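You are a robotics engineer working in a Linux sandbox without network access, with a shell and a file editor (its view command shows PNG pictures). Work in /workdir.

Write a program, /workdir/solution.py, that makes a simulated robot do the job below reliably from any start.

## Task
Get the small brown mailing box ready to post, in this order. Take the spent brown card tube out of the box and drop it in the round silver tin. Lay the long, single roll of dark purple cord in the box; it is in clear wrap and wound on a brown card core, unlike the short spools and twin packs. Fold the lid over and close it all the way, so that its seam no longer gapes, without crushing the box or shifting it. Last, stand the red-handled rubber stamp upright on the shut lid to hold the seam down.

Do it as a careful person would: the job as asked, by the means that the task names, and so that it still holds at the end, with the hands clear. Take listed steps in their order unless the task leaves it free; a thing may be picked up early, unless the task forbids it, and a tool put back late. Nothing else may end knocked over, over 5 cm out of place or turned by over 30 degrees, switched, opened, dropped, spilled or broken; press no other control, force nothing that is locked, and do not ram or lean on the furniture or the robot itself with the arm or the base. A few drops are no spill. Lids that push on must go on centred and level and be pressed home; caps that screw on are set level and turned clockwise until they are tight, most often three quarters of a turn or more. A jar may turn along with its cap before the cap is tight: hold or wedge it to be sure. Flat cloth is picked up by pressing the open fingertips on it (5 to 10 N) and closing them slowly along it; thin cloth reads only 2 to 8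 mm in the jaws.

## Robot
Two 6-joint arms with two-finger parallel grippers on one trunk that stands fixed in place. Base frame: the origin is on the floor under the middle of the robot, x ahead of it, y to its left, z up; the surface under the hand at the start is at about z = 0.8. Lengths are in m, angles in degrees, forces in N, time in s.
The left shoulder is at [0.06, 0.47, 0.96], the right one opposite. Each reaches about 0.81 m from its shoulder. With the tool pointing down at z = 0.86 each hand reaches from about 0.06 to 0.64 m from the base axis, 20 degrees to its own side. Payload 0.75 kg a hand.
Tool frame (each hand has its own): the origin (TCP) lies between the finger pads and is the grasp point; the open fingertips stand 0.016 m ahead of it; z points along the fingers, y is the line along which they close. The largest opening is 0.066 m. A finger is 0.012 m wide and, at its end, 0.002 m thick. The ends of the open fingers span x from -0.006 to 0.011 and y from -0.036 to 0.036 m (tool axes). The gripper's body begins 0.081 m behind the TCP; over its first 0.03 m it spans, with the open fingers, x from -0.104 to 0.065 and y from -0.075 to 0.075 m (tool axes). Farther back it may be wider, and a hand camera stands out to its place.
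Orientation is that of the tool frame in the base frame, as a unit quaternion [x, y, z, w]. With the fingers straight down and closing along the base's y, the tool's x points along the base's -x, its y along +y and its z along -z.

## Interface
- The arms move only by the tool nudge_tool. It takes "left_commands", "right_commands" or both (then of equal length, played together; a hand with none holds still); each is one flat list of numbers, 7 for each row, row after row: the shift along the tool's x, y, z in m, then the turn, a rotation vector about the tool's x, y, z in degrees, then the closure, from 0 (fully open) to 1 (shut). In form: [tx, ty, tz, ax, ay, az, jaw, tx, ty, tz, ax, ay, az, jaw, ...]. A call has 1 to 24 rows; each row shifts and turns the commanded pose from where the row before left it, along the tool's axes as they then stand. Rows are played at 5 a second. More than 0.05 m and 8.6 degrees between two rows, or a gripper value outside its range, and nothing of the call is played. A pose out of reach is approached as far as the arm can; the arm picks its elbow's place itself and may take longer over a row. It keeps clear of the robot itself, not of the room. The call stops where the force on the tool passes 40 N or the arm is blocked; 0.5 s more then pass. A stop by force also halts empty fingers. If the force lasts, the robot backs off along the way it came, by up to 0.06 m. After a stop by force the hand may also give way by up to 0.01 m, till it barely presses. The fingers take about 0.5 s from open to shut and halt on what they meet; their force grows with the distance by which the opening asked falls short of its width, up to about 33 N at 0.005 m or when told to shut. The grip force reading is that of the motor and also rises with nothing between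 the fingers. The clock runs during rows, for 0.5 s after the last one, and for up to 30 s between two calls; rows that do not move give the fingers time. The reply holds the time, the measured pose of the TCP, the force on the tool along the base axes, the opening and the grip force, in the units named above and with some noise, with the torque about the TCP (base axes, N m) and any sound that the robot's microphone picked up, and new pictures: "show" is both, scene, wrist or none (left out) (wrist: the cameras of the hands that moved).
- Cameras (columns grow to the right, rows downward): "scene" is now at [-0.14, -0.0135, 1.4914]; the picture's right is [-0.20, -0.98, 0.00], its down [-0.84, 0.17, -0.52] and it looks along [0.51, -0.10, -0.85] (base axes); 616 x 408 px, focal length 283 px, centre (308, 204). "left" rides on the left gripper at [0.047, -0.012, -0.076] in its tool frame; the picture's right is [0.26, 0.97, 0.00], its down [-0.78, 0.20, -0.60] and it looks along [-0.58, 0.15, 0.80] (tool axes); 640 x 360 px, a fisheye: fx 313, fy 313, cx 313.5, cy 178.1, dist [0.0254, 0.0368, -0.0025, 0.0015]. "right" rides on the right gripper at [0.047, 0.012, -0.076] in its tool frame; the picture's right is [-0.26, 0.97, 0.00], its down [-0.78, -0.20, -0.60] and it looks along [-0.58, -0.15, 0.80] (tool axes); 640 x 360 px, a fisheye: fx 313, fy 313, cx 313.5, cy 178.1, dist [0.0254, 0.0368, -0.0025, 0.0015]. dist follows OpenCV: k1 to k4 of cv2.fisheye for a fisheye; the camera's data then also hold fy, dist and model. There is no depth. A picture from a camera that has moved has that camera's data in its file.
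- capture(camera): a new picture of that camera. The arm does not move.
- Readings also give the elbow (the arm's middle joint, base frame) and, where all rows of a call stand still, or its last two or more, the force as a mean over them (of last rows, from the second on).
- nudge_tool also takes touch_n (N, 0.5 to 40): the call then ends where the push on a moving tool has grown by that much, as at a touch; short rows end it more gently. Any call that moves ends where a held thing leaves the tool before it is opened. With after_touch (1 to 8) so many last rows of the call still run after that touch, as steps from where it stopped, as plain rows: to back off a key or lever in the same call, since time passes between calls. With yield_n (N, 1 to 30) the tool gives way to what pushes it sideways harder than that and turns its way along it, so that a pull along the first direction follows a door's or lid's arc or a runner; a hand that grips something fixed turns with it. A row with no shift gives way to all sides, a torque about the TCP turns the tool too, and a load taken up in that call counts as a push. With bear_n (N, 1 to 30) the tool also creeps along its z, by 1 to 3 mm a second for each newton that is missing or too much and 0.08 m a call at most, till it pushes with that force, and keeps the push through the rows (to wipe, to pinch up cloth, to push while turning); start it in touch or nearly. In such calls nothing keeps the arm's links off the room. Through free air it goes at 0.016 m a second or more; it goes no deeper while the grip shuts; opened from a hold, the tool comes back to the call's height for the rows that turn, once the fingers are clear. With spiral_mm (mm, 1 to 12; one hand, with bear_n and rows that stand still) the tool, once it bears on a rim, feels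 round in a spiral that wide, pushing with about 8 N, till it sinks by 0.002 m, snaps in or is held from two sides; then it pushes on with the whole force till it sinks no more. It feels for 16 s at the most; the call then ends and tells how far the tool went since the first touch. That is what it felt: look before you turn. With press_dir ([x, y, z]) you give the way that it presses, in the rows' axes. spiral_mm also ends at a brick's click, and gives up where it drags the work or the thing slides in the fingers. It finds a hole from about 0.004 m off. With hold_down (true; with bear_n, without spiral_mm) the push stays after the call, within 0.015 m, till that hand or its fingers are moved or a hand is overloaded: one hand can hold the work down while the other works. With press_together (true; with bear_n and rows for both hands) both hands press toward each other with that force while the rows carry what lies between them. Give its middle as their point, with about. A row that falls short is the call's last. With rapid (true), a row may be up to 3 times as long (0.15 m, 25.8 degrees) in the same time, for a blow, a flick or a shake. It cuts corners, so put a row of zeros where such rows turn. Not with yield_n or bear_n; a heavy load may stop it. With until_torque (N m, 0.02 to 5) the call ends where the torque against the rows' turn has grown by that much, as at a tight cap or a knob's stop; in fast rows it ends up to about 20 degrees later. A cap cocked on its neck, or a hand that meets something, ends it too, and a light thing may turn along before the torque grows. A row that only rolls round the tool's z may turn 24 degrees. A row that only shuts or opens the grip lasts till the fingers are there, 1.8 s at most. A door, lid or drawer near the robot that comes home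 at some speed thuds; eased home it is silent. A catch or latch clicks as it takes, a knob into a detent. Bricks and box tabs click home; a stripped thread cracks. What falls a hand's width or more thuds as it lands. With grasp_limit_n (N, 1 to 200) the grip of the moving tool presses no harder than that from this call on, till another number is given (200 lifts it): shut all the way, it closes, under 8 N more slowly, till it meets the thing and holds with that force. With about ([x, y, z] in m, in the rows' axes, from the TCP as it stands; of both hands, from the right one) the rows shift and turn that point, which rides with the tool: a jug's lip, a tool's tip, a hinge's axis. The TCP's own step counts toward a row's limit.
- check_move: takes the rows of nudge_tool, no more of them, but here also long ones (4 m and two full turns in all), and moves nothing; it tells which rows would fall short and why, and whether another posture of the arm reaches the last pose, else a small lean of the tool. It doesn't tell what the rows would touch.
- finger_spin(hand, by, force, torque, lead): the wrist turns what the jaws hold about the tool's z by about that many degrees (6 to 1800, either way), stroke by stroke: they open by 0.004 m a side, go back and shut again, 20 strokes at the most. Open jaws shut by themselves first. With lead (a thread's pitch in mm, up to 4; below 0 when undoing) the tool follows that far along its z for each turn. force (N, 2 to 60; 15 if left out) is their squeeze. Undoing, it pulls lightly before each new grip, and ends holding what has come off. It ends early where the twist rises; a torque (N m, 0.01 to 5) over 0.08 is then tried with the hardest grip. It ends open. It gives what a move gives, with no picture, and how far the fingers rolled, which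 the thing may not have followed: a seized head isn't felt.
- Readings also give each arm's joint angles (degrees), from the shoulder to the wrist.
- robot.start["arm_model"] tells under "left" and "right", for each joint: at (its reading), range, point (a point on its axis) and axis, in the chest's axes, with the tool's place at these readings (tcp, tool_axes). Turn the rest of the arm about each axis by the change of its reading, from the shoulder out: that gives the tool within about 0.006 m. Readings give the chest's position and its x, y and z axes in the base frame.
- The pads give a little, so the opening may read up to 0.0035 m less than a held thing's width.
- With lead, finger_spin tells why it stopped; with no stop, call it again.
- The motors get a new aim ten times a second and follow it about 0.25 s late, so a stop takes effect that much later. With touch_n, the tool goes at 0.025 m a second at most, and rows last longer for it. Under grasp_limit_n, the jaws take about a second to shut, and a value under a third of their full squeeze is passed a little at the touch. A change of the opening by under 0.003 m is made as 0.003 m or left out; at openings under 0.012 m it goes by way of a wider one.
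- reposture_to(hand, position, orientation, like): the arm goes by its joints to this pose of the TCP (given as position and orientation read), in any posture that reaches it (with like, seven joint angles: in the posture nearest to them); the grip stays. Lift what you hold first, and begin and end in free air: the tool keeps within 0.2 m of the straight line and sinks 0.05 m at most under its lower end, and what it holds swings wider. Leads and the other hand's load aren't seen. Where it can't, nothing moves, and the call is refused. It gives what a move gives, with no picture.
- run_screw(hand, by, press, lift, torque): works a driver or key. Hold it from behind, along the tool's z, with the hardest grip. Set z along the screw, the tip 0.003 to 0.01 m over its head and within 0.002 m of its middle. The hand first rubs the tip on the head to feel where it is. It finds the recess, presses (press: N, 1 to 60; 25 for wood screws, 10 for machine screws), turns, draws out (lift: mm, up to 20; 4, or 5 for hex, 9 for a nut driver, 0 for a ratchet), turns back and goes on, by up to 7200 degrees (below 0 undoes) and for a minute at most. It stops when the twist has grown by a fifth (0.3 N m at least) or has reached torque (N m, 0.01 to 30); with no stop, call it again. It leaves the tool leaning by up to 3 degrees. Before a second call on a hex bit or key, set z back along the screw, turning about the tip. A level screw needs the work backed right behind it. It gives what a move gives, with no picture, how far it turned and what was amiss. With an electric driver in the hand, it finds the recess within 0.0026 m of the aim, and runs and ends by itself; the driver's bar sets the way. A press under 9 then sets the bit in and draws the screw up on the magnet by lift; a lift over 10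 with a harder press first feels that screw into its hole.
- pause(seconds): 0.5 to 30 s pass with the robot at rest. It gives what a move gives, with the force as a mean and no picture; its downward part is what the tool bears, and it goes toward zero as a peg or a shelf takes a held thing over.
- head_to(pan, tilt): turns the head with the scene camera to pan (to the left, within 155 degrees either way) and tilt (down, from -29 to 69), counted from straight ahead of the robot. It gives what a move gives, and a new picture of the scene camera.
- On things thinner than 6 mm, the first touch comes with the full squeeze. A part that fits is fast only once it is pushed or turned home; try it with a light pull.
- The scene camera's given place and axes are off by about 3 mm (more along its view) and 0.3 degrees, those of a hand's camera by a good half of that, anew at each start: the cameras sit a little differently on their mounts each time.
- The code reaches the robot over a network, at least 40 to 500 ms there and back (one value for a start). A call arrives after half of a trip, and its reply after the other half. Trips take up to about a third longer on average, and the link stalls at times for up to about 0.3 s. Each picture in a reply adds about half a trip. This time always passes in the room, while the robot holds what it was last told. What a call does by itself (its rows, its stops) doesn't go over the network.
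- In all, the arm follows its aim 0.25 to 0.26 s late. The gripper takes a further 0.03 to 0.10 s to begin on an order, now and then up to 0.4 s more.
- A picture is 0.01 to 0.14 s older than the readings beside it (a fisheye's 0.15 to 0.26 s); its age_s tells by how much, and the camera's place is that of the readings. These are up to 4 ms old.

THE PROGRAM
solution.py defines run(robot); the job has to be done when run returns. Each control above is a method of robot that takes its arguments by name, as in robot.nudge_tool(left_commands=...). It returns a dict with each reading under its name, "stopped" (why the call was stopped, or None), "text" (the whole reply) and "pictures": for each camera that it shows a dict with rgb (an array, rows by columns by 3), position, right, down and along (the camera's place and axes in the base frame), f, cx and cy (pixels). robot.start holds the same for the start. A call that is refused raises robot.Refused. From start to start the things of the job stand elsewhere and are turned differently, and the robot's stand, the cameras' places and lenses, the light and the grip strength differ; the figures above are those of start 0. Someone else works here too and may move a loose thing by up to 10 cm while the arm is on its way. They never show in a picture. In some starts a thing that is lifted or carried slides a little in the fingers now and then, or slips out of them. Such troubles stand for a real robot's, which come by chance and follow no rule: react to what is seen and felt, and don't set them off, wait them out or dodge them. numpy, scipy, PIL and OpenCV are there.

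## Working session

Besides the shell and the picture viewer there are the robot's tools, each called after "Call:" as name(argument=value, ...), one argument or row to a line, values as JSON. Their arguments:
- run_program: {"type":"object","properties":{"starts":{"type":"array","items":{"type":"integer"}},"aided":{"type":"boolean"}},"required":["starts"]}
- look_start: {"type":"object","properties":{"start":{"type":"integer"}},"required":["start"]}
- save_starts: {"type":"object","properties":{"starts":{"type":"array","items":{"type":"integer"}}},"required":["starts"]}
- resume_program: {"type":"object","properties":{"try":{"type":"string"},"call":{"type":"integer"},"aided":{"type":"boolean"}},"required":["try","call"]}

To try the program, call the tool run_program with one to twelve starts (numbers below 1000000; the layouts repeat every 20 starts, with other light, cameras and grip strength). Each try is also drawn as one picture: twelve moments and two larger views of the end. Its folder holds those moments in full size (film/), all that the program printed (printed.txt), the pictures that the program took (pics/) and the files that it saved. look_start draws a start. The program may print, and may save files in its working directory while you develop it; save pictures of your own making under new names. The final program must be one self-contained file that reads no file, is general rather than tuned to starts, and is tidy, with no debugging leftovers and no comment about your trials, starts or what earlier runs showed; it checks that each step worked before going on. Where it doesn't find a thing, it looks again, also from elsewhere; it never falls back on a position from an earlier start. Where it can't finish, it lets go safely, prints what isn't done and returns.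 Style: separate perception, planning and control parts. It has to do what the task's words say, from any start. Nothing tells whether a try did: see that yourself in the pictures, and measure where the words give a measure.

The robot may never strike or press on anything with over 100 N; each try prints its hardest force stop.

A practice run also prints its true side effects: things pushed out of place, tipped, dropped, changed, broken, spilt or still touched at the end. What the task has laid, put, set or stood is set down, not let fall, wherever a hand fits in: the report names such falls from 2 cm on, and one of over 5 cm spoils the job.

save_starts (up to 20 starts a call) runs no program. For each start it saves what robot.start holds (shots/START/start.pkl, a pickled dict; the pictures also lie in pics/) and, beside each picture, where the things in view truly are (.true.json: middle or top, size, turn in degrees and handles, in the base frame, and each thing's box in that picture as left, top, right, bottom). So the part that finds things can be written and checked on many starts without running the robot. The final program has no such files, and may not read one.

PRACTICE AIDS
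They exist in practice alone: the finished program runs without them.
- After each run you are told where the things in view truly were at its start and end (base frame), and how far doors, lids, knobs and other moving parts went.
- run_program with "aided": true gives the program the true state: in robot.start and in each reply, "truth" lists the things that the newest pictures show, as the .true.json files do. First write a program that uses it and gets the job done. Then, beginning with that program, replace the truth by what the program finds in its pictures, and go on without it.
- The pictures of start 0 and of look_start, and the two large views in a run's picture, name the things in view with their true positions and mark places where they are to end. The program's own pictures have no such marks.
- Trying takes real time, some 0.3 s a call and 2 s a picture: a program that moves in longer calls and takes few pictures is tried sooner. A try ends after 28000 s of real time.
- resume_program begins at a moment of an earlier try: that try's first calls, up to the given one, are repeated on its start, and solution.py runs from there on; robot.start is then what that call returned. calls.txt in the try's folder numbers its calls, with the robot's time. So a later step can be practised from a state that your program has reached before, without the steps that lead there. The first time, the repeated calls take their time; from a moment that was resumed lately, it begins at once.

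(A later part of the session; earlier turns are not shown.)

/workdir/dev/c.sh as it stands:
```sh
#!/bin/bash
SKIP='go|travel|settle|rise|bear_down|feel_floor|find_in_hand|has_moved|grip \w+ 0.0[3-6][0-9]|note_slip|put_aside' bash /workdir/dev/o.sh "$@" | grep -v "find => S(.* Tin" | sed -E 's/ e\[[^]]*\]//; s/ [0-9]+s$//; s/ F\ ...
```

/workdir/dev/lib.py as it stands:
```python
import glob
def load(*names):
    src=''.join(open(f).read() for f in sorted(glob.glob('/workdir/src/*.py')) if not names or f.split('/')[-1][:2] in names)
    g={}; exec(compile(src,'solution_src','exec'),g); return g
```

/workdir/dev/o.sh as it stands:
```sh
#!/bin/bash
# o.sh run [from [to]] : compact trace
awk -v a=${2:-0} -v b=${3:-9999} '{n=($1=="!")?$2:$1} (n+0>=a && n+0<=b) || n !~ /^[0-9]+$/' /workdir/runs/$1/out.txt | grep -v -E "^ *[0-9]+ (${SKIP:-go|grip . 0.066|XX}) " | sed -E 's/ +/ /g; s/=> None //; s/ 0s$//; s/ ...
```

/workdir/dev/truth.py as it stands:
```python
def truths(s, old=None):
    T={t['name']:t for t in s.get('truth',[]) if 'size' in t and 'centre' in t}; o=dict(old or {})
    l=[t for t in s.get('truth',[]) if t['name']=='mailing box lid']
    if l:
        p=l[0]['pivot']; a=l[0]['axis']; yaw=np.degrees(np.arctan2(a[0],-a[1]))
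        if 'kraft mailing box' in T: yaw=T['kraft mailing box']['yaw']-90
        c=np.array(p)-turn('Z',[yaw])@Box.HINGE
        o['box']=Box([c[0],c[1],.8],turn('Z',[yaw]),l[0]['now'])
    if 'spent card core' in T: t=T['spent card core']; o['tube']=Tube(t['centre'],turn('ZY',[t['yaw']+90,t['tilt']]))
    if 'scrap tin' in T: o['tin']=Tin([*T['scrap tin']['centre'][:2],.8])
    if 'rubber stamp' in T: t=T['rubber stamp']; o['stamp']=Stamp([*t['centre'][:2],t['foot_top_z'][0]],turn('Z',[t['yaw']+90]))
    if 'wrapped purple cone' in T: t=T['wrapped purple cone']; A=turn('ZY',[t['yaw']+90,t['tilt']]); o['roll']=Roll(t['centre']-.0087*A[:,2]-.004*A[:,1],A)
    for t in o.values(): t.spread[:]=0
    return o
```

Call:
run_program(
  starts=[160,162,166,168,175,177,161,165],
  aided=true,
)

```text
start 160: the program ran to its end; ended at 480 s after 199 calls; force stops 0; side effects: none; picture: runs/028_start160/film.png
truly, at the start (base frame, m): spent card core middle [0.39, 0.0, 0.825], turned -90.0 degrees; scrap tin top [0.449, -0.274, 0.804], turned -103.0 degrees; wrapped purple cone middle [0.444, 0.176, 0.815], turned -90.0 degrees; mailing box top [0.39, 0.0, 0.804], turned 90.0 degrees; mailing box lid middle [0.318, 0.0, 0.901], turned to 110.0 degrees (shut 0.0, open 115.0); rubber stamp middle [0.276, -0.201, 0.839], turned -111.0 degrees; mailing box top top [0.314, 0.0, 0.905], turned 90.0 degrees; kraft mailing box middle [0.39, 0.0, 0.821], turned 90.0 degrees; scrap tin middle [0.449, -0.274, 0.825], turned -103.0 degrees; bench scale tare button middle [0.544, -0.255, 0.819], slid to -0.0 (shut 0.0, open 0.002); prussian blue cord spool middle [0.603, 0.118, 0.922], turned -90.0 degrees; whale-fall blue cord spool middle [0.603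, 0.089, 0.922], turned -90.0 degrees; iceland blue cord spool middle [0.603, 0.148, 0.922], turned -90.0 degrees; navy twin pack middle [0.562, -0.06, 0.814], turned -93.0 degrees; jade blue cord spool middle [0.603, 0.059, 0.922], turned -90.0 degrees; wave blue cord spool middle [0.632, 0.118, 0.956], turned -90.0 degrees
truly, at the end (base frame, m): spent card core middle [0.441, -0.273, 0.825], turned -91.0 degrees; scrap tin top [0.446, -0.272, 0.804], turned -103.0 degrees; mailing box lid middle [0.403, 0.001, 0.842], turned to -0.0 degrees (shut 0.0, open 115.0); rubber stamp middle [0.276, -0.201, 0.839], turned -111.0 degrees; mailing box top top [0.408, 0.001, 0.844], turned 90.0 degrees; sponge middle [0.32, -0.6, 0.816]; scrap tin middle [0.446, -0.272, 0.825], turned -103.0 degrees; empty bobbin middle [0.525, 0.59, 0.822], turned 70.0 degrees; spray bottle trigger middle [0.388, -0.807, 1.025], turned to -0.0 degrees (shut 0.0, open 20.0); wrapped ivory spool middle [0.554, 0.444, 0.814], turned 46.0 degrees; wrapped coral spool middle [0.538, 0.336, 0.814], turned 72.0 degrees; wrapped lilac spool middle [0.527, 0.292, 0.814], turned 174.0 degrees; red cord sample sachet middle [0.55, -0.565, 0.801], turned -86.0 degrees; blue cord cone middle [0.605, 0.5, 0.862], turned -90.0 degrees; blossom twin pack middle [0.585, 0.389, 0.814], turned -52.0 degrees; green cord sample sachet middle [0.54, -0.645, 0.801], turned -96.0 degrees
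truly, parts that move: mailing box lid turns from 0 (shut) to 115 (open) degrees: 110 at the start, -0 to 113.9 on the way, -0 at the end; bench scale tare button slides from 0 (shut) to 2 (open) mm: -0 at the start, -0 to -0 on the way, -0 at the end; spray bottle trigger turns from 0 (shut) to 20 (open) degrees: -0 at the start, -0 to -0 on the way, -0 at the end
! 95 stopped in row 5 (right hand): the held thing left the tool; the commanded pose is now the measured one []
Not done: stand the stamp on the lid.

start 162: the program ran to its end; ended at 225 s after 89 calls; force stops 0; side effects: none; picture: runs/028_start162/film.png
truly, at the start (base frame, m): spent card core middle [0.39, 0.0, 0.825], turned -90.0 degrees; scrap tin top [0.303, -0.207, 0.804], turned -32.0 degrees; wrapped purple cone middle [0.444, 0.176, 0.815], turned -90.0 degrees; mailing box top [0.39, 0.0, 0.804], turned 90.0 degrees; mailing box lid middle [0.318, 0.0, 0.901], turned to 110.0 degrees (shut 0.0, open 115.0); rubber stamp middle [0.41, -0.277, 0.839], turned -136.0 degrees; mailing box top top [0.314, 0.0, 0.905], turned 90.0 degrees; scrap tin middle [0.303, -0.207, 0.825], turned -32.0 degrees; kraft mailing box middle [0.39, 0.0, 0.821], turned 90.0 degrees; bench scale tare button middle [0.544, -0.255, 0.819], slid to -0.0 (shut 0.0, open 0.002); whale-fall blue cord spool middle [0.603, 0.089, 0.922], turned -90.0 degrees; prussian blue cord spool middle [0.603, 0.118, 0.922], turned -90.0 degrees; navy twin pack middle [0.562, -0.06, 0.814], turned -93.0 degrees; jade blue cord spool middle [0.603, 0.059, 0.922], turned -90.0 degrees; iceland blue cord spool middle [0.603, 0.148, 0.922], turned -90.0 degrees; kraft sample tray middle [0.62, 0.08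, 0.944], turned -90.0 degrees
truly, at the end (base frame, m): spent card core middle [0.301, -0.21, 0.825], turned -165.0 degrees; scrap tin top [0.303, -0.207, 0.804], turned -32.0 degrees; mailing box lid middle [0.4, -0.003, 0.842], turned to -0.0 degrees (shut 0.0, open 115.0); rubber stamp middle [0.41, -0.277, 0.839], turned -136.0 degrees; mailing box top top [0.406, -0.003, 0.844], turned 90.0 degrees; sponge middle [0.32, -0.6, 0.816]; scrap tin middle [0.303, -0.207, 0.825], turned -32.0 degrees; spray bottle trigger middle [0.388, -0.807, 1.025], turned to -0.0 degrees (shut 0.0, open 20.0); empty bobbin middle [0.535, 0.545, 0.822], turned 110.0 degrees; wrapped ivory spool middle [0.554, 0.444, 0.814], turned 46.0 degrees; wrapped coral spool middle [0.538, 0.336, 0.814], turned 72.0 degrees; wrapped lilac spool middle [0.527, 0.292, 0.814], turned 174.0 degrees; red cord sample sachet middle [0.55, -0.565, 0.801], turned -86.0 degrees; blue cord cone middle [0.605, 0.5, 0.862], turned -90.0 degrees; blossom twin pack middle [0.585, 0.389, 0.814], turned -52.0 degrees; green cord sample sachet middle [0.54, -0.645, 0.801], turned -96.0 degrees
truly, parts that move: mailing box lid turns from 0 (shut) to 115 (open) degrees: 110 at the start, -0 to 110.2 on the way, -0 at the end; bench scale tare button slides from 0 (shut) to 2 (open) mm: -0 at the start, -0 to -0 on the way, -0 at the end; spray bottle trigger turns from 0 (shut) to 20 (open) degrees: -0 at the start, -0 to -0 on the way, -0 at the end
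Not done: stand the stamp on the lid.

start 166: the program ran to its end; ended at 220 s after 81 calls; force stops 0; side effects: none; picture: runs/028_start166/film.png
truly, at the start (base frame, m): spent card core middle [0.39, 0.0, 0.825], turned -90.0 degrees; scrap tin top [0.44, -0.137, 0.804], turned 20.0 degrees; wrapped purple cone middle [0.444, 0.176, 0.815], turned -90.0 degrees; mailing box top [0.39, 0.0, 0.804], turned 90.0 degrees; mailing box lid middle [0.318, 0.0, 0.901], turned to 110.0 degrees (shut 0.0, open 115.0); rubber stamp middle [0.296, -0.259, 0.839], turned -105.0 degrees; mailing box top top [0.314, 0.0, 0.905], turned 90.0 degrees; scrap tin middle [0.44, -0.137, 0.825], turned 20.0 degrees; kraft mailing box middle [0.39, 0.0, 0.821], turned 90.0 degrees; bench scale tare button middle [0.544, -0.255, 0.819], slid to -0.0 (shut 0.0, open 0.002); navy twin pack middle [0.562, -0.06, 0.814], turned -93.0 degrees; prussian blue cord spool middle [0.603, 0.118, 0.922], turned -90.0 degrees; whale-fall blue cord spool middle [0.603, 0.089, 0.922], turned -90.0 degrees; iceland blue cord spool middle [0.603, 0.148, 0.922], turned -90.0 degrees; jade blue cord spool middle [0.603, 0.059, 0.922], turned -90.0 degrees; wave blue cord spool middle [0.632, 0.118, 0.956], turned -90.0 degrees
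truly, at the end (base frame, m): spent card core middle [0.437, -0.14, 0.825], turned -169.0 degrees; scrap tin top [0.44, -0.137, 0.804], turned 20.0 degrees; wrapped purple cone middle [0.411, -0.003, 0.818], turned -174.0 degrees; mailing box top [0.398, 0.001, 0.804], turned 87.0 degrees; mailing box lid middle [0.407, 0.001, 0.842], turned to -0.0 degrees (shut 0.0, open 115.0); rubber stamp middle [0.296, -0.259, 0.839], turned -105.0 degrees; mailing box top top [0.413, 0.0, 0.844], turned 87.0 degrees; sponge middle [0.32, -0.6, 0.816]; wrapped ivory spool middle [0.554, 0.443, 0.814], turned 46.0 degrees; wrapped coral spool middle [0.538, 0.336, 0.814], turned 72.0 degrees; red cord sample sachet middle [0.55, -0.565, 0.801], turned -86.0 degrees; wrapped lilac spool middle [0.527, 0.291, 0.814], turned 174.0 degrees; blue cord cone middle [0.605, 0.5, 0.862], turned -90.0 degrees; green cord sample sachet middle [0.54, -0.645, 0.801], turned -96.0 degrees; bench scale tare button middle [0.544, -0.255, 0.819], slid to -0.0 (shut 0.0, open 0.002); blossom twin pack middle [0.585, 0.389, 0.814], turned -52.0 degrees
truly, parts that move: mailing box lid turns from 0 (shut) to 115 (open) degrees: 110 at the start, -0 to 112.8 on the way, -0 at the end; bench scale tare button slides from 0 (shut) to 2 (open) mm: -0 at the start, -0 to -0 on the way, -0 at the end; spray bottle trigger turns from 0 (shut) to 20 (open) degrees: -0 at the start, -0 to -0 on the way, -0 at the end
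Not done: stand the stamp on the lid.

start 168: the program ran to its end; ended at 525 s after 221 calls; force stops 14, the hardest at 63 N; side effects: mailer was pushed out of place; mailer was dropped, not set down; picture: runs/028_start168/film.png
truly, at the start (base frame, m): spent card core middle [0.39, 0.1, 0.825], turned -90.0 degrees; scrap tin top [0.444, -0.169, 0.804], turned 177.0 degrees; wrapped purple cone middle [0.444, 0.276, 0.815], turned -90.0 degrees; mailing box top [0.39, 0.1, 0.804], turned 90.0 degrees; mailing box lid middle [0.318, 0.1, 0.901], turned to 110.0 degrees (shut 0.0, open 115.0); rubber stamp middle [0.266, -0.222, 0.839], turned 49.0 degrees; mailing box top top [0.314, 0.1, 0.905], turned 90.0 degrees; scrap tin middle [0.444, -0.169, 0.825], turned 177.0 degrees; kraft mailing box middle [0.39, 0.1, 0.821], turned 90.0 degrees; bench scale tare button middle [0.544, -0.155, 0.819], slid to -0.0 (shut 0.0, open 0.002); prussian blue cord spool middle [0.603, 0.218, 0.922], turned -90.0 degrees; whale-fall blue cord spool middle [0.603, 0.189, 0.922], turned -90.0 degrees; iceland blue cord spool middle [0.603, 0.248, 0.922], turned -90.0 degrees; jade blue cord spool middle [0.603, 0.159, 0.922], turned -90.0 degrees; wave blue cord spool middle [0.632, 0.218, 0.956], turned -90.0 degrees; moonlight blue cord spool middle [0.632, 0.188, 0.956], turned -90.0 degrees
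truly, at the end (base frame, m): spent card core middle [0.451, -0.164, 0.815], turned -42.0 degrees; wrapped purple cone middle [0.305, 0.395, 0.826], turned 116.0 degrees; mailing box lid middle [0.227, 0.463, 0.901], turned to 109.5 degrees (shut 0.0, open 115.0); rubber stamp middle [0.266, -0.222, 0.839], turned 49.0 degrees; kraft mailing box middle [0.275, 0.411, 0.821], turned 43.0 degrees; sponge middle [0.32, -0.5, 0.816]; spray bottle trigger middle [0.388, -0.707, 1.025], turned to -0.0 degrees (shut 0.0, open 20.0); spray bottle middle [0.42, -0.725, 0.935], turned -30.0 degrees; wrapped lilac spool middle [0.527, 0.392, 0.814], turned 174.0 degrees; wrapped coral spool middle [0.538, 0.436, 0.814], turned 72.0 degrees; red cord sample sachet middle [0.55, -0.465, 0.801], turned -86.0 degrees; green cord sample sachet middle [0.54, -0.545, 0.801], turned -96.0 degrees; blossom twin pack middle [0.585, 0.489, 0.814], turned -52.0 degrees; scrap tin middle [0.444, -0.169, 0.825], turned 177.0 degrees; clear pack of orange cord middle [0.587, 0.364, 0.815], turned -90.0 degrees; yellow cord sample sachet middle [0.55, -0.625, 0.801], turned -81.0 degrees
truly, parts that move: mailing box lid turns from 0 (shut) to 115 (open) degrees: 110 at the start, 109.5 to 115 on the way, 109.5 at the end; bench scale tare button slides from 0 (shut) to 2 (open) mm: -0 at the start, -0 to -0 on the way, -0 at the end; spray bottle trigger turns from 0 (shut) to 20 (open) degrees: -0 at the start, -0 to -0 on the way, -0 at the end; printer power switch turns from -12 (shut) to 12 (open) degrees: -12 at the start, -12 to -12 on the way, -12 at the end; print button slides from 0 (shut) to 2 (open) mm: -0 at the start, -0 to -0 on the way, -0 at the end; sealer arm turns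 from 0 (shut) to 24 (open) degrees: -0 at the start, -0 to -0 on the way, -0 at the end
after the stop); the commanded pose is now the measured one []
! 154 stopped in row 2 (left hand): the force on the tool passed its limit at 40 N (the readings are from after the stop); the commanded pose is now the measured one []
! 160 stopped in row 3 (left hand): the force on the tool passed its limit at 47 N (the readings are from after the stop); the commanded pose is now the measured one []
! 167 stopped in row 4 (left hand): the force on the tool passed its limit at 63 N (the readings are from after the stop); the commanded pose is now the measured one []
! 186 stopped in row 2 (left hand): the force on the tool passed its limit at 40 N (the readings are from after the stop); the commanded pose is now the measured one []
Stopped: the roll of cord is nowhere to be seen.
! 221 None ['heard: thud']
Not done: lay the roll of cord in the box; close the lid; stand the stamp on the lid.

start 175: the program ran to its end; ended at 202 s after 82 calls; force stops 0; side effects: none; picture: runs/028_start175/film.png
truly, at the start (base frame, m): spent card core middle [0.39, 0.05, 0.825], turned -90.0 degrees; scrap tin top [0.296, -0.128, 0.804], turned -77.0 degrees; wrapped purple cone middle [0.444, 0.226, 0.815], turned -90.0 degrees; mailing box top [0.39, 0.05, 0.804], turned 90.0 degrees; mailing box lid middle [0.318, 0.05, 0.901], turned to 110.0 degrees (shut 0.0, open 115.0); rubber stamp middle [0.394, -0.27, 0.839], turned 16.0 degrees; mailing box top top [0.314, 0.05, 0.905], turned 90.0 degrees; scrap tin middle [0.296, -0.128, 0.825], turned -77.0 degrees; kraft mailing box middle [0.39, 0.05, 0.821], turned 90.0 degrees; whale-fall blue cord spool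 middle [0.603, 0.139, 0.922], turned -90.0 degrees; jade blue cord spool middle [0.603, 0.109, 0.922], turned -90.0 degrees; prussian blue cord spool middle [0.603, 0.168, 0.922], turned -90.0 degrees; iceland blue cord spool middle [0.603, 0.198, 0.922], turned -90.0 degrees; moonlight blue cord spool middle [0.632, 0.138, 0.956], turned -90.0 degrees; kraft sample tray middle [0.62, 0.13, 0.944], turned -90.0 degrees; wave blue cord spool middle [0.632, 0.168, 0.956], turned -90.0 degrees
truly, at the end (base frame, m): spent card core middle [0.292, -0.132, 0.825], turned -121.0 degrees; scrap tin top [0.296, -0.128, 0.804], turned -77.0 degrees; mailing box top [0.387, 0.048, 0.804], turned 90.0 degrees; mailing box lid middle [0.396, 0.048, 0.842], turned to -0.0 degrees (shut 0.0, open 115.0); rubber stamp middle [0.394, -0.27, 0.839], turned 16.0 degrees; mailing box top top [0.402, 0.048, 0.844], turned 90.0 degrees; sponge middle [0.32, -0.55, 0.816]; spray bottle trigger middle [0.388, -0.757, 1.025], turned to -0.0 degrees (shut 0.0, open 20.0); scrap tin middle [0.296, -0.128, 0.825], turned -77.0 degrees; wrapped coral spool middle [0.538, 0.386, 0.814], turned 72.0 degrees; wrapped lilac spool middle [0.527, 0.341, 0.814], turned 174.0 degrees; wrapped ivory spool middle [0.554, 0.493, 0.814], turned 46.0 degrees; red cord sample sachet middle [0.55, -0.515, 0.801], turned -86.0 degrees; spray bottle middle [0.42, -0.775, 0.935], turned -30.0 degrees; green cord sample sachet middle [0.54, -0.595, 0.801], turned -96.0 degrees; blossom twin pack middle [0.585, 0.439, 0.814], turned -52.0 degrees
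truly, parts that move: mailing box lid turns from 0 (shut) to 115 (open) degrees: 110 at the start, -0 to 110.7 on the way, -0 at the end; bench scale tare button slides from 0 (shut) to 2 (open) mm: -0 at the start, -0 to -0 on the way, -0 at the end; spray bottle trigger turns from 0 (shut) to 20 (open) degrees: -0 at the start, -0 to -0 on the way, -0 at the end
! 74 None ['heard: thud']
Not done: stand the stamp on the lid.

start 177: the program ran to its end; ended at 190 s after 76 calls; force stops 0; side effects: none; picture: runs/028_start177/film.png
truly, at the start (base frame, m): spent card core middle [0.39, 0.05, 0.825], turned -90.0 degrees; scrap tin top [0.417, -0.159, 0.804], turned 1.0 degrees; wrapped purple cone middle [0.444, 0.226, 0.815], turned -90.0 degrees; mailing box top [0.39, 0.05, 0.804], turned 90.0 degrees; mailing box lid middle [0.318, 0.05, 0.901], turned to 110.0 degrees (shut 0.0, open 115.0); rubber stamp middle [0.346, -0.078, 0.839], turned 81.0 degrees; mailing box top top [0.314, 0.05, 0.905], turned 90.0 degrees; scrap tin middle [0.417, -0.159, 0.825], turned 1.0 degrees; kraft mailing box middle [0.39, 0.05, 0.821], turned 90.0 degrees; prussian blue cord spool middle [0.603, 0.168, 0.922], turned -90.0 degrees; whale-fall blue cord spool middle [0.603, 0.139, 0.922], turned -90.0 degrees; iceland blue cord spool middle [0.603, 0.198, 0.922], turned -90.0 degrees; jade blue cord spool middle [0.603, 0.109, 0.922], turned -90.0 degrees; wave blue cord spool middle [0.632, 0.168, 0.956], turned -90.0 degrees; moonlight blue cord spool middle [0.632, 0.138, 0.956], turned -90.0 degrees; sea blue cord spool middle [0.632, 0.197, 0.956], turned -90.0 degrees
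truly, at the end (base frame, m): spent card core middle [0.411, -0.162, 0.825], turned -136.0 degrees; scrap tin top [0.417, -0.159, 0.804], turned 1.0 degrees; mailing box lid middle [0.408, 0.05, 0.842], turned to -0.0 degrees (shut 0.0, open 115.0); rubber stamp middle [0.346, -0.078, 0.839], turned 81.0 degrees; mailing box top top [0.414, 0.05, 0.844], turned 90.0 degrees; sponge middle [0.32, -0.55, 0.816]; spray bottle trigger middle [0.388, -0.757, 1.025], turned to -0.0 degrees (shut 0.0, open 20.0); wrapped coral spool middle [0.538, 0.386, 0.814], turned 72.0 degrees; wrapped lilac spool middle [0.527, 0.342, 0.814], turned 174.0 degrees; wrapped ivory spool middle [0.554, 0.494, 0.814], turned 46.0 degrees; red cord sample sachet middle [0.55, -0.515, 0.801], turned -86.0 degrees; spray bottle middle [0.42, -0.775, 0.935], turned -30.0 degrees; scrap tin middle [0.417, -0.159, 0.825], turned 1.0 degrees; green cord sample sachet middle [0.54, -0.595, 0.801], turned -96.0 degrees; blossom twin pack middle [0.585, 0.439, 0.814], turned -52.0 degrees; blue cord cone middle [0.605, 0.55, 0.862], turned -90.0 degrees
truly, parts that move: mailing box lid turns from 0 (shut) to 115 (open) degrees: 110 at the start, -0 to 115 on the way, -0 at the end; bench scale tare button slides from 0 (shut) to 2 (open) mm: -0 at the start, -0 to -0 on the way, -0 at the end; spray bottle trigger turns from 0 (shut) to 20 (open) degrees: -0 at the start, -0 to -0 on the way, -0 at the end
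Not done: stand the stamp on the lid.

start 161: the program ran to its end; ended at 219 s after 79 calls; force stops 0; side effects: none; picture: runs/028_start161/film.png
truly, at the start (base frame, m): spent card core middle [0.39, 0.0, 0.825], turned -90.0 degrees; scrap tin top [0.327, -0.153, 0.804], turned 58.0 degrees; wrapped purple cone middle [0.444, 0.176, 0.815], turned -90.0 degrees; mailing box top [0.39, 0.0, 0.804], turned 90.0 degrees; mailing box lid middle [0.318, 0.0, 0.901], turned to 110.0 degrees (shut 0.0, open 115.0); rubber stamp middle [0.267, -0.297, 0.839], turned 113.0 degrees; mailing box top top [0.314, 0.0, 0.905], turned 90.0 degrees; scrap tin middle [0.327, -0.153, 0.825], turned 58.0 degrees; kraft mailing box middle [0.39, 0.0, 0.821], turned 90.0 degrees; bench scale tare button middle [0.544, -0.255, 0.819], slid to -0.0 (shut 0.0, open 0.002); navy twin pack middle [0.562, -0.06, 0.814], turned -93.0 degrees; whale-fall blue cord spool middle [0.603, 0.089, 0.922], turned -90.0 degrees; prussian blue cord spool middle [0.603, 0.118, 0.922], turned -90.0 degrees; jade blue cord spool middle [0.603, 0.059, 0.922], turned -90.0 degrees; iceland blue cord spool middle [0.603, 0.148, 0.922], turned -90.0 degrees; kraft sample tray middle [0.62, 0.08, 0.944], turned -90.0 degrees
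truly, at the end (base frame, m): spent card core middle [0.321, -0.156, 0.825], turned -166.0 degrees; scrap tin top [0.327, -0.153, 0.804], turned 58.0 degrees; wrapped purple cone middle [0.404, -0.007, 0.818], turned -172.0 degrees; mailing box top [0.399, 0.002, 0.804], turned 88.0 degrees; mailing box lid middle [0.408, 0.002, 0.842], turned to -0.0 degrees (shut 0.0, open 115.0); rubber stamp middle [0.267, -0.297, 0.839], turned 113.0 degrees; mailing box top top [0.414, 0.002, 0.844], turned 88.0 degrees; sponge middle [0.32, -0.6, 0.816]; scrap tin middle [0.327, -0.153, 0.825], turned 58.0 degrees; spray bottle trigger middle [0.388, -0.807, 1.025], turned to -0.0 degrees (shut 0.0, open 20.0); empty bobbin middle [0.525, 0.59, 0.822], turned 70.0 degrees; wrapped ivory spool middle [0.554, 0.443, 0.814], turned 46.0 degrees; wrapped coral spool middle [0.538, 0.336, 0.814], turned 72.0 degrees; wrapped lilac spool middle [0.527, 0.291, 0.814], turned 174.0 degrees; red cord sample sachet middle [0.55, -0.565, 0.801], turned -86.0 degrees; blue cord cone middle [0.605, 0.5, 0.862], turned -90.0 degrees
truly, parts that move: mailing box lid turns from 0 (shut) to 115 (open) degrees: 110 at the start, -0 to 110.9 on the way, -0 at the end; bench scale tare button slides from 0 (shut) to 2 (open) mm: -0 at the start, -0 to -0 on the way, -0 at the end; spray bottle trigger turns from 0 (shut) to 20 (open) degrees: -0 at the start, -0 to -0 on the way, -0 at the end
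! 71 None ['heard: thud']
Not done: stand the stamp on the lid.

start 165: the program ran to its end; ended at 210 s after 91 calls; force stops 0; side effects: none; picture: runs/028_start165/film.png
truly, at the start (base frame, m): spent card core middle [0.39, 0.1, 0.825], turned -90.0 degrees; scrap tin top [0.412, -0.088, 0.804], turned -139.0 degrees; wrapped purple cone middle [0.444, 0.276, 0.815], turned -90.0 degrees; mailing box top [0.39, 0.1, 0.804], turned 90.0 degrees; mailing box lid middle [0.318, 0.1, 0.901], turned to 110.0 degrees (shut 0.0, open 115.0); rubber stamp middle [0.3, -0.183, 0.839], turned 72.0 degrees; mailing box top top [0.314, 0.1, 0.905], turned 90.0 degrees; scrap tin middle [0.412, -0.088, 0.825], turned -139.0 degrees; kraft mailing box middle [0.39, 0.1, 0.821], turned 90.0 degrees; whale-fall blue cord spool middle [0.603, 0.189, 0.922], turned -90.0 degrees; prussian blue cord spool middle [0.603, 0.218, 0.922], turned -90.0 degrees; jade blue cord spool middle [0.603, 0.159, 0.922], turned -90.0 degrees; iceland blue cord spool middle [0.603, 0.248, 0.922], turned -90.0 degrees; bench scale tare button middle [0.544, -0.155, 0.819], slid to -0.0 (shut 0.0, open 0.002); moonlight blue cord spool middle [0.632, 0.188, 0.956], turned -90.0 degrees; wave blue cord spool middle [0.632, 0.218, 0.956], turned -90.0 degrees
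truly, at the end (base frame, m): spent card core middle [0.412, -0.086, 0.825], turned -42.0 degrees; scrap tin top [0.412, -0.088, 0.804], turned -139.0 degrees; mailing box top [0.4, 0.1, 0.804], turned 87.0 degrees; mailing box lid middle [0.409, 0.099, 0.842], turned to -0.0 degrees (shut 0.0, open 115.0); rubber stamp middle [0.3, -0.183, 0.839], turned 72.0 degrees; mailing box top top [0.415, 0.099, 0.844], turned 87.0 degrees; sponge middle [0.32, -0.5, 0.816]; spray bottle trigger middle [0.388, -0.707, 1.025], turned to -0.0 degrees (shut 0.0, open 20.0); spray bottle middle [0.42, -0.725, 0.935], turned -30.0 degrees; wrapped lilac spool middle [0.527, 0.391, 0.814], turned 174.0 degrees; wrapped coral spool middle [0.538, 0.436, 0.814], turned 72.0 degrees; red cord sample sachet middle [0.55, -0.465, 0.801], turned -86.0 degrees; green cord sample sachet middle [0.54, -0.545, 0.801], turned -96.0 degrees; wrapped ivory spool middle [0.554, 0.543, 0.814], turned 46.0 degrees; blossom twin pack middle [0.585, 0.489, 0.814], turned -52.0 degrees; empty bobbin middle [0.535, 0.645, 0.822], turned 110.0 degrees
truly, parts that move: mailing box lid turns from 0 (shut) to 115 (open) degrees: 110 at the start, -0 to 115 on the way, -0 at the end; bench scale tare button slides from 0 (shut) to 2 (open) mm: -0 at the start, -0 to -0 on the way, -0 at the end; spray bottle trigger turns from 0 (shut) to 20 (open) degrees: -0 at the start, -0 to -0 on the way, -0 at the end
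! 58 stopped in row 4 (left hand): the held thing left the tool; the commanded pose is now the measured one []
Not done: stand the stamp on the lid.
```

```bash
cd /workdir; bash dev/c.sh 028_start168 44 170 | head -90
```

```text
 44 align => S(.01 Box[.3836 .1004] yaw .3 lid 109.8) d[-2 -11 0]
 45 find => S(.72 Box[.3841 .1002] yaw .5 lid 110.7)
 48 DROP at [.398 .11 .885]
 50 find => S(.80 Box[.3821 .1007] yaw 1.5 lid 110.7)
 54 align => S(.77 Box[.3835 .0999] yaw .7 lid 113.6) d[0 -1 -2]
 54 find => S(.79 Roll[.3512 .1125 .8228] z[.03 1 -.08])
 54 plan_lift => T(inf None None -> None Box)
 54 plan_nudge => (L ([.344 .113 .844] <-180,34,0>) [.032 0 0])
 55 grip L 0 at [.3878 .1357 .9591] w.000
 57 align => S(.91 Roll[.351 .1123 .8228] z[-.01 1 -.07]) d[2 -0 1]
 61 nudge Roll => True
 64 align => S(.83 Box[.3835 .0998] yaw .8 lid 111.2) d[1 -1 -2]
 64 find => S(.73 Roll[.3509 .111 .8226] z[.02 1 -.03])
 64 plan_lift => T(inf None None -> None Box)
 64 plan_nudge => (L ([.345 .113 .843] <-135,26,-24>) [.03 -.008 0])
 65 grip L 0 at [.3852 .1447 .963] w.000
 68 align => S(.94 Roll[.3508 .1107 .8226] z[.01 1 -.04]) d[2 3 0]
 72 nudge Roll => True
 75 align => S(.79 Box[.3835 .0999] yaw .7 lid 111.3) d[1 -1 -2]
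 75 find => S(.69 Roll[.3558 .108 .8355] z[.11 .88 .47])
 75 plan_move => T(23.9 L ([.371 .111 .84] <-82,10,-16>) -> ([.358 .249 .839] <-28,13,1>) None)
 79 align => S(.68 Roll[.3558 .1078 .8355] z[.12 .88 .47]) d[1 2 3]
 84 grip L 0 28.000 at [.3701 .1097 .8257] w.030
 85 pick L 0 => .030
 89 lower L ([.379 .246 .821] <-90,40,-9>) => False
! 94 stopped in row 2 (L hand): the force on the tool passed its limit at 40 N (the readings are from after the stop)
 96 lower L ([.379 .246 .821] <-90,40,-9>) => False
 105 lower L ([.379 .246 .821] <-90,40,-9>) => True
 107 put L <-83,10,-16> => True
 112 tip_over L
 114 find => S(.86 Roll[.4055 .2495 .815] z[.18 .98 0])
 114 plan_move => T(9.4 L ([.406 .25 .824] <-100,2,0>) -> ([.385 .1 .83] <-89,2,-8>) Box)
! 116 stopped in row 3 (L hand): the force on the tool passed its limit at 44 N (the readings are from after the stop)
 117 align => S(.79 Roll[.4054 .2492 .815] z[.21 .98 0]) d[4 5 1]
! 118 stopped in row 5 (L hand): the force on the tool passed its limit at 45 N (the readings are from after the stop)
 119 pick L 0
 121 find => S(.54 Roll[.409 .2546 .8151] z[.38 .93 -0])
 121 plan_move => T(9.7 L ([.409 .255 .824] <-112,2,0>) -> ([.385 .1 .83] <-89,2,-8>) Box)
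! 122 stopped in row 3 (L hand): the force on the tool passed its limit at 40 N (the readings are from after the stop)
! 124 stopped in row 3 (L hand): the force on the tool passed its limit at 41 N (the readings are from after the stop)
 125 align => S(.84 Roll[.4093 .2551 .8151] z[.35 .94 -0]) d[-5 -11 3]
 125 pick L 1
 127 find => S(.57 Roll[.4092 .2532 .8151] z[.4 .92 -0])
 127 plan_move => T(9.7 L ([.409 .253 .824] <-113,2,0>) -> ([.385 .1 .83] <-89,2,-8>) Box)
! 129 stopped in row 3 (L hand): the force on the tool passed its limit at 47 N (the readings are from after the stop)
 130 align => S(.76 Roll[.4095 .2538 .8151] z[.38 .93 -0]) d[-5 -11 3]
! 131 stopped in row 4 (L hand): the force on the tool passed its limit at 45 N (the readings are from after the stop)
! 132 stopped in row 3 (L hand): the force on the tool passed its limit at 43 N (the readings are from after the stop)
 132 pick L 2
 134 find => S(.79 Roll[.4065 .2529 .815] z[.39 .92 -0])
 134 plan_move => T(9.7 L ([.407 .253 .824] <-113,2,0>) -> ([.385 .1 .83] <-89,2,-8>) Box)
 134 plan_nudge => (L ([.442 .25 .838] <-90,2,0>) [-.049 0 0])
 135 grip L 0 at [.4179 .2692 .9167] w.000
 137 align => S(.80 Roll[.4066 .2533 .815] z[.38 .93 -0]) d[-4 -10 2]
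 141 nudge Roll => True
 144 find => S(.50 Roll[.3133 .2911 .8153] z[.65 .76 0])
 144 plan_move => T(9.8 L ([.313 .291 .824] <49,2,0>) -> ([.385 .1 .83] <-89,2,-8>) Box)
 147 align => S(.19 Roll[.314 .2914 .8153] z[.64 .77 0]) d[-13 -2 -3]
 147 pick L 0
 149 find => S(.51 Roll[.2894 .3231 .815] z[.62 .78 -0])
 149 plan_move => T(9.8 L ([.289 .323 .824] <52,2,0>) -> ([.385 .1 .83] <-89,2,-8>) Box)
! 151 stopped in row 2 (L hand): the force on the tool passed its limit at 43 N (the readings are from after the stop)
 152 align => S(.60 Roll[.2899 .3235 .815] z[.6 .8 -0]) d[-6 -1 -0]
! 153 stopped in row 3 (L hand): the force on the tool passed its limit at 42 N (the readings are from after the stop)
! 154 stopped in row 2 (L hand): the force on the tool passed its limit at 40 N (the readings are from after the stop)
 154 pick L 1
 156 find => S(.73 Roll[.2862 .3334 .8149] z[.42 .91 -0])
 156 plan_move => T(9.8 L ([.286 .334 .824] <-115,2,0>) -> ([.385 .1 .83] <-89,2,-8>) Box)
 159 align => S(.76 Roll[.2866 .3337 .8149] z[.42 .91 -0]) d[-4 -4 3]
! 160 stopped in row 3 (L hand): the force on the tool passed its limit at 47 N (the readings are from after the stop)
 161 pick L 2
 163 find => S(.87 Roll[.2902 .3326 .815] z[.51 .86 0])
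 163 plan_move => T(9.9 L ([.29 .332 .824] <59,2,0>) -> ([.385 .1 .83] <-89,2,-8>) Box)
 163 plan_nudge => (L ([.253 .33 .838] <-90,2,0>) [.048 0 0])
 164 grip L 0 at [.2963 .3482 .9184] w.000
 166 align => S(1.00 Roll[.2902 .3329 .815] z[.51 .86 0]) d[-2 -2 -2]
! 167 stopped in row 4 (L hand): the force on the tool passed its limit at 63 N (the readings are from after the stop)
 168 nudge Roll => True
Stopped: the roll of cord is nowhere to be seen.
Not done: lay the roll of cord in the box; close the lid; stand the stamp on the lid.
```

View /workdir/runs/028_start168/film.png

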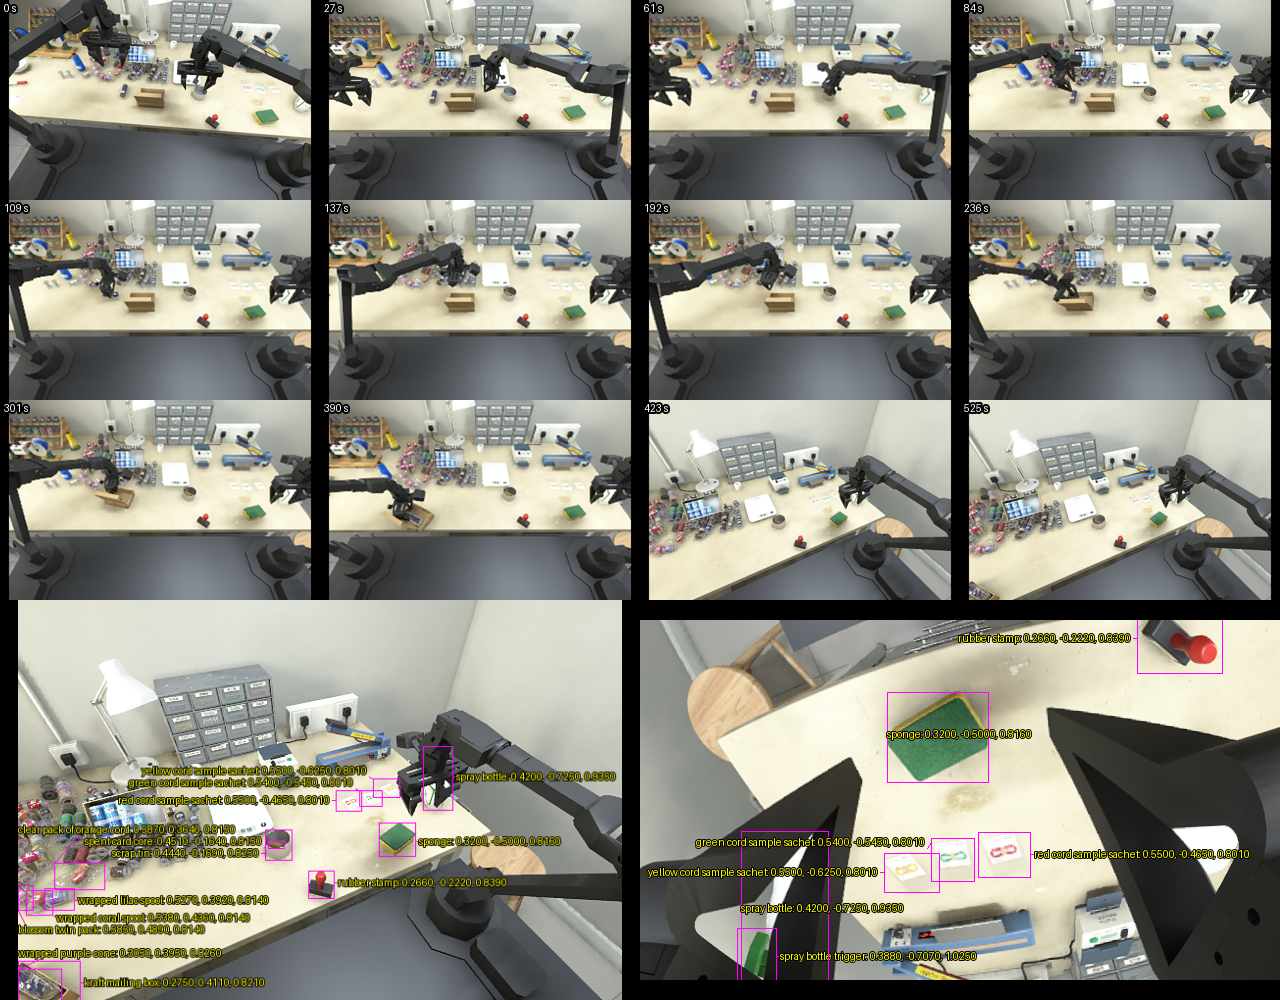

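```bash
cd /workdir/dev; cat v.py | head -60; cat p1.py; SKIP='XX' bash o.sh 028_start168 54 92
```

```text
import sys,pickle,time; sys.path.insert(0,'/workdir/dev')
from lib import load; globals().update(load()); exec(open('/workdir/dev/truth.py').read())
np.set_printoptions(suppress=True,linewidth=200)
def reading(s,h): return np.array(s[h+'_position']),Rotation.from_quat(s[h+'_orientation']).as_matrix()
def hview(log,s,h,offsets=np.zeros(6)):
    v=HandView(s['pictures'][h],Kinematics(log[0],h),reading(s,h),np.array(offsets,float),s[h+'_width']); v.rgb=s['pictures'][h]['rgb']; return v
def draw(v,things,z=1.5,pts=(),text=''):
    im=cv2.resize(v.rgb[...,::-1],None,fx=z,fy=z,interpolation=cv2.INTER_CUBIC)
    dot=lambda q,c,r=3: cv2.circle(im,tuple(np.round(((q.clip(-999,9999)+.5)*z-.5)*4).astype(int)),r,c,-1,cv2.LINE_AA,2)
    for t in things:
        o=Outline(v,t,2 if v.fisheye is None else 4); sh=v.sees(o.pixels)
        for q,s_ in zip(o.pixels,sh): dot(q,(0,255,0) if s_ else (0,0,255))
    for p in pts: dot(v.project(np.array(p)),(0,255,255),10)
    cv2.putText(im,text,(4,16),0,.55,(0,255,255),2)
    return im
def sheet(ims,c,f='/workdir/dev/m.png'):
    ims=list(ims); h=max(i.shape[0] for i in ims); w=max(i.shape[1] for i in ims)
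    ims=[cv2.copyMakeBorder(i,0,h-i.shape[0],0,w-i.shape[1],0) for i in ims]
    while len(ims)%c: ims.append(ims[0]*0)
    cv2.imwrite(f,np.vstack([np.hstack(ims[i:i+c]) for i in range(0,len(ims),c)]))
def getlog(r): return pickle.load(open(f'/workdir/runs/{r}/log.pkl','rb'))
def calib(v,things,reach=36):
    best=None
    for roll in range(-8,9,4):
        v.error=np.r_[0.,0,0,0,0,roll]; v.spread=np.array([1.5,1.5,2,2,2,2.])
        sc=slide_onto(v,things[0],reach,priors_of(v,things[:1]))
        if best is None or sc>best[0]: best=(sc,v.error.copy())
    v.error=best[1]; pr=priors_of(v,things); pr[:6]=0; v.spread=np.array([1.5,1.5,2,2,2,4.])
    refine(v,things[:1],pr[:13],(10,8,5)); return refine(v,things,pr)
def sview(s):
    v=View(s['pictures']['scene']); v.rgb=s['pictures']['scene']['rgb']; return v
def alltruth(log,upto=None):
    T={}
    for s in log[::-1]: T=truths(s,T)
    if upto is not None:
        for s in log[:upto+1]: T=truths(s,T)
    return T
SCENES=[('006_start0',3),('006_start1',3),('006_start2',3),('006_start5',3),('011_start3',4),('011_start8',4),('011_start17',4)]
KIND=dict(box=Box,tin=Tin,roll=Roll,stamp=Stamp,tube=Tube)
def benchof(T): return Bench({KIND[k]:t for k,t in T.items()})
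def cal(log,c,h):
    v=hview(log,log[c],h); v.spread=np.array([1.5,1.5,2,2,2,4.]); return align(v,benchof(alltruth(log,c)),Box,.03,(-8,-4,0,4,8)).error
def seen(log,i,k=0,z=1.5,extra=()):
    s=log[i]; nm,r,(kind,st,ax),e=s['seen'][k]; t=globals()[kind](); t.state,t.axes=st,ax
    h=[c for c in s['pictures']][0]
    v=sview(s) if h=='scene' else hview(log,s,h)
    if nm=='find_in_hand': rgb=v.rgb; v=v.from_tool(); v.rgb=rgb
    else: v.error=e
    return draw(v,[t,*extra],z,text='%d %s %.2f'%(i,nm,r))
def ang(x): return '<%d,%d,%d>'%tuple(np.round(Rotation.from_matrix(x@np.diag([-1.,1,-1])).as_euler('ZYX',degrees=True)*[1,-1,1]))
def rowsof(log,i,h):
    p=reading(log[i-1],h); out=[]
    for r in np.reshape(log[i]['call'][1][h+'_commands'],(-1,7)): p=(p[0]+p[1]@r[:3],p[1]@rotation(r[3:6])); out.append(p)
    return out
from v import *
from types import SimpleNamespace as NS
def ang(x): return '<%d,%d,%d>'%tuple(np.round(Rotation.from_matrix(x@np.diag([-1.,1,-1])).as_euler('ZYX',degrees=True)*[1,-1,1]))
def show(p): return '%.1f %s %s -> %s%s'%(p.cost,p.arm.side[0],ang(p.grasp[1]),ang(p.release[1]),'' if p.goal.landmark else ' STOP%s'%p.goal.spot[:2].round(2)) if p.arm else 'NONE'
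def setup(k):
    st=pickle.load(open(f'/workdir/shots/{k}/start.pkl','rb')); import json; T={}
    for c in ('left','right','scene'):
        d=json.load(open(f'/workdir/shots/{k}/pics/000_{c}.true.json')); T=truths({'truth':d if isinstance(d,list) else d['things']},T)
    return [Arm(NS(start=st),s) for s in ('left','right')],benchof(T)
if __name__=='__main__':
  for k in range(20):
    arms,B=setup(k)
    if len(B)<5: print(k,'missing'); continue
    t0=time.time(); o=[show(plan_move(arms,B,B[Tube],in_tin(B)))]; del B[Tube]; o.append(show(plan_move(arms,B,B[Roll],in_box(B)))); del B[Roll]
    a,s=plan_fold(arms,B); o.append(a.side[0]+ang(s[0][1])); B[Box]=B[Box].opened(0); o.append(show(plan_move(arms,B,B[Stamp],on_lid(B))))
    print(k,'%.2f'%B[Box].state[1],' | '.join(o),'%.0fs'%(time.time()-t0))
 54 align => S(.77 Box[.3835 .0999] yaw .7 lid 113.6) d[0 -1 -2] e[-.6 -.1 .1 1.9 1.7 -1.6]
 54 find => S(.79 Roll[.3512 .1125 .8228] z[.03 1 -.08]) d[0 -0 -0] e[-.6 -.1 .1 1.9 1.7 -1.6] 5s
 54 plan_lift => T(inf None None -> None Box)
 54 plan_nudge => (L ([.344 .113 .844] <-180,34,0>) [.032 0 0]) 1s
 55 grip L 0 at [.3878 .1357 .9591] w.000 F[4 -4 -4] s[-.1 .3 -.5 -0 .4 .2]
 56 travel L ([.366 .113 .877] <-180,34,0>)
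 56 settle L ([.366 .113 .877] <-180,34,0>) .004 => True at [.3682 .1127 .8778] w.000 F[-21 16 -1] s[-.1 .2 -.1 -.4 .3 .1]
 57 align => S(.91 Roll[.351 .1123 .8228] z[-.01 1 -.07]) d[2 -0 1] e[-.5 -.4 -.1 2.2 1.5 .5]
 58 go L ([.354 .113 .859] <-180,34,0>) .006 => True at [.354 .113 .8591] w.000 F[21 -17 -5] s[-.2 .1 -.1 -.2 .2 0]
 58 settle L ([.354 .113 .859] <-180,34,0>) => True at [.354 .113 .8591] w.000 F[21 -17 -5] s[-.2 .1 -.1 -.2 .2 0]
 59 bear_down L .007 2 [-.559 -0 -.829] at [.3491 .1113 .8561] w.000 F[19 -16 -1] s[0 0 0 0 0 0]
 60 go L ([.381 .111 .856] <180,34,0>) .003 => True at [.3825 .1073 .8732] w.000 F[-22 18 0] s[0 0 0 0 0 0]
 61 rise L .040 [.559 0 .829] => True at [.4039 .1068 .9228] w.000 F[-26 19 -4] s[0 1.7 -.4 .1 .2 -.1]
 61 nudge Roll => True 1s
 62 travel L ([.385 .144 .958] <-105,-6,0>)
 63 grip L .066 at [.3867 .1444 .9612] w.066 F[16 -17 2] s[-0 1.8 -.2 -.1 0 -.3]
 64 align => S(.83 Box[.3835 .0998] yaw .8 lid 111.2) d[1 -1 -2] e[-.5 -.1 .1 1.8 1.6 -1.6]
 64 find => S(.73 Roll[.3509 .111 .8226] z[.02 1 -.03]) d[-0 -0 0] e[-.5 -.1 .1 1.8 1.6 -1.6] 5s
 64 plan_lift => T(inf None None -> None Box)
 64 plan_nudge => (L ([.345 .113 .843] <-135,26,-24>) [.03 -.008 0]) 1s
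 65 grip L 0 at [.3852 .1447 .963] w.000 F[6 -7 -2] s[-0 1.8 -.2 -.1 0 -.3]
 66 travel L ([.368 .113 .876] <-135,26,-24>)
 67 go L ([.368 .113 .876] <-135,26,-24>) .006 => True at [.3677 .112 .8756] w.000 F[6 -5 5] s[0 1.6 .6 .1 -.3 -0]
 67 settle L ([.368 .113 .876] <-135,26,-24>) .004 => True at [.3677 .112 .8756] w.000 F[6 -5 5] s[0 1.6 .6 .1 -.3 -0]
 68 align => S(.94 Roll[.3508 .1107 .8226] z[.01 1 -.04]) d[2 3 0] e[-.4 -.4 -0 2.7 2.1 -.5]
 69 go L ([.355 .113 .858] <-135,26,-24>) .006 => True at [.3553 .1133 .8587] w.000 F[21 -17 -4] s[-0 1.7 .6 .1 -.3 .1]
 69 settle L ([.355 .113 .858] <-135,26,-24>) => True at [.3553 .1133 .8587] w.000 F[21 -17 -4] s[-0 1.7 .6 .1 -.3 .1]
 70 bear_down L .007 2 [-.571 .004 -.821] at [.3503 .1119 .855] w.000 F[20 -16 -2] s[0 0 0 0 0 0]
 71 go L ([.38 .104 .855] <-135,26,-24>) .003 => True at [.3811 .1015 .8729] w.000 F[-22 18 -1] s[0 0 0 0 0 0]
 72 rise L .040 [.571 -.004 .821] => True at [.3949 .1062 .9131] w.000 F[-25 19 -3] s[.1 2 -1.2 0 .7 -.2]
 72 nudge Roll => True 1s
 73 travel L ([.385 .141 .958] <-105,-6,0>)
 74 grip L .066 at [.3852 .1399 .9642] w.066 F[16 -17 2] s[.1 2 -.6 -0 .5 .1]
 75 align => S(.79 Box[.3835 .0999] yaw .7 lid 111.3) d[1 -1 -2] e[-.6 -.1 .1 2 1.6 -1.6]
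 75 find => S(.69 Roll[.3558 .108 .8355] z[.11 .88 .47]) d[-0 -0 0] e[-.6 -.1 .1 2 1.6 -1.6] 4s
 75 plan_move => T(23.9 L ([.371 .111 .84] <-82,10,-16>) -> ([.358 .249 .839] <-28,13,1>) None) 3s
 76 grip L .054 at [.385 .1396 .9654] w.054 F[6 -6 -4] s[.1 2 -.6 -0 .5 .1]
 77 travel L ([.381 .119 .878] <-82,10,-16>)
 78 go L ([.381 .119 .878] <-82,10,-16>) .006 => True at [.3798 .1184 .877] w.054 F[4 -5 5] s[.2 2 -.7 .3 .9 .2]
 78 settle L ([.381 .119 .878] <-82,10,-16>) .004 => True at [.3798 .1184 .877] w.054 F[4 -5 5] s[.2 2 -.7 .3 .9 .2]
 79 align => S(.68 Roll[.3558 .1078 .8355] z[.12 .88 .47]) d[1 2 3] e[-.4 -.6 -0 2.2 2.5 -2.6]
 80 go L ([.377 .116 .864] <-82,10,-16>) .006 => True at [.377 .1162 .8674] w.054 F[3 -2 6] s[.2 2 -.7 .4 .8 -.2]
 81 go L ([.377 .116 .864] <-82,10,-16>) .006 => True at [.3766 .1161 .866] w.054 F[1 2 4] s[.2 2 -.7 .3 .7 -.2]
 81 settle L ([.377 .116 .864] <-82,10,-16>) => True at [.3766 .1161 .866] w.054 F[1 2 4] s[.2 2 -.7 .3 .7 -.2]
 82 go L ([.371 .111 .848] <-82,10,-16>) => True at [.3714 .1116 .8528] w.054 F[3 -1 6] s[.2 2 -.8 .1 .6 -.1]
 83 bear_down L .036 3 at [.3709 .1093 .8426] w.054 F[1 0 8] s[0 0 0 0 0 0]
 83 feel_floor L .804 => True at [.3709 .1093 .8286] w.054 F[1 0 8] s[0 0 0 0 0 0]
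 84 grip L 0 28.000 at [.3701 .1097 .8257] w.030 F[4 -2 8] s[0 0 0 0 0 0]
 85 rise L .025 => True at [.3706 .1104 .8465] w.030 F[0 1 -10] s[0 -.6 .4 -.3 -.3 .4]
 85 pick L Roll ([.371 .111 .84] <-82,10,-16>) 0 => .030
 86 travel L ([.379 .246 .836] <-90,40,-9>)
 87 find_in_hand Roll[-.0015 -0 -.0054] z[.76 -0 -.65] => S(.00 None)
 88 go L ([.379 .246 .836] <-90,40,-9>) .006 => True at [.3797 .237 .8487] w.030 F[-7 -8 27] s[1.3 1.7 .4 1.9 -.8 .2]
 88 settle L ([.379 .246 .836] <-90,40,-9>) .005 => False at [.3797 .237 .8487] w.030 F[-7 -8 27] s[.7 .6 .5 .6 -.6 .8]
 89 go L ([.379 .246 .836] <-90,40,-9>) => True at [.38 .2379 .8485] w.030 F[-13 -3 29] s[1.2 1.6 .4 1.7 -.9 .3]
 89 lower L ([.379 .246 .821] <-90,40,-9>) => False
 90 travel L ([.379 .246 .836] <-90,40,-9>)
 91 find_in_hand Roll[-.0015 -0 -.0054] z[.76 -0 -.65] => S(.00 None)
 92 go L ([.379 .246 .836] <-90,40,-9>) .006 => True at [.3818 .2424 .8429] w.030 F[-3 -11 35] s[1.6 2 .7 2 -1.2 .6]
Stopped: the roll of cord is nowhere to be seen.
Not done: lay the roll of cord in the box; close the lid; stand the stamp on the lid.
```

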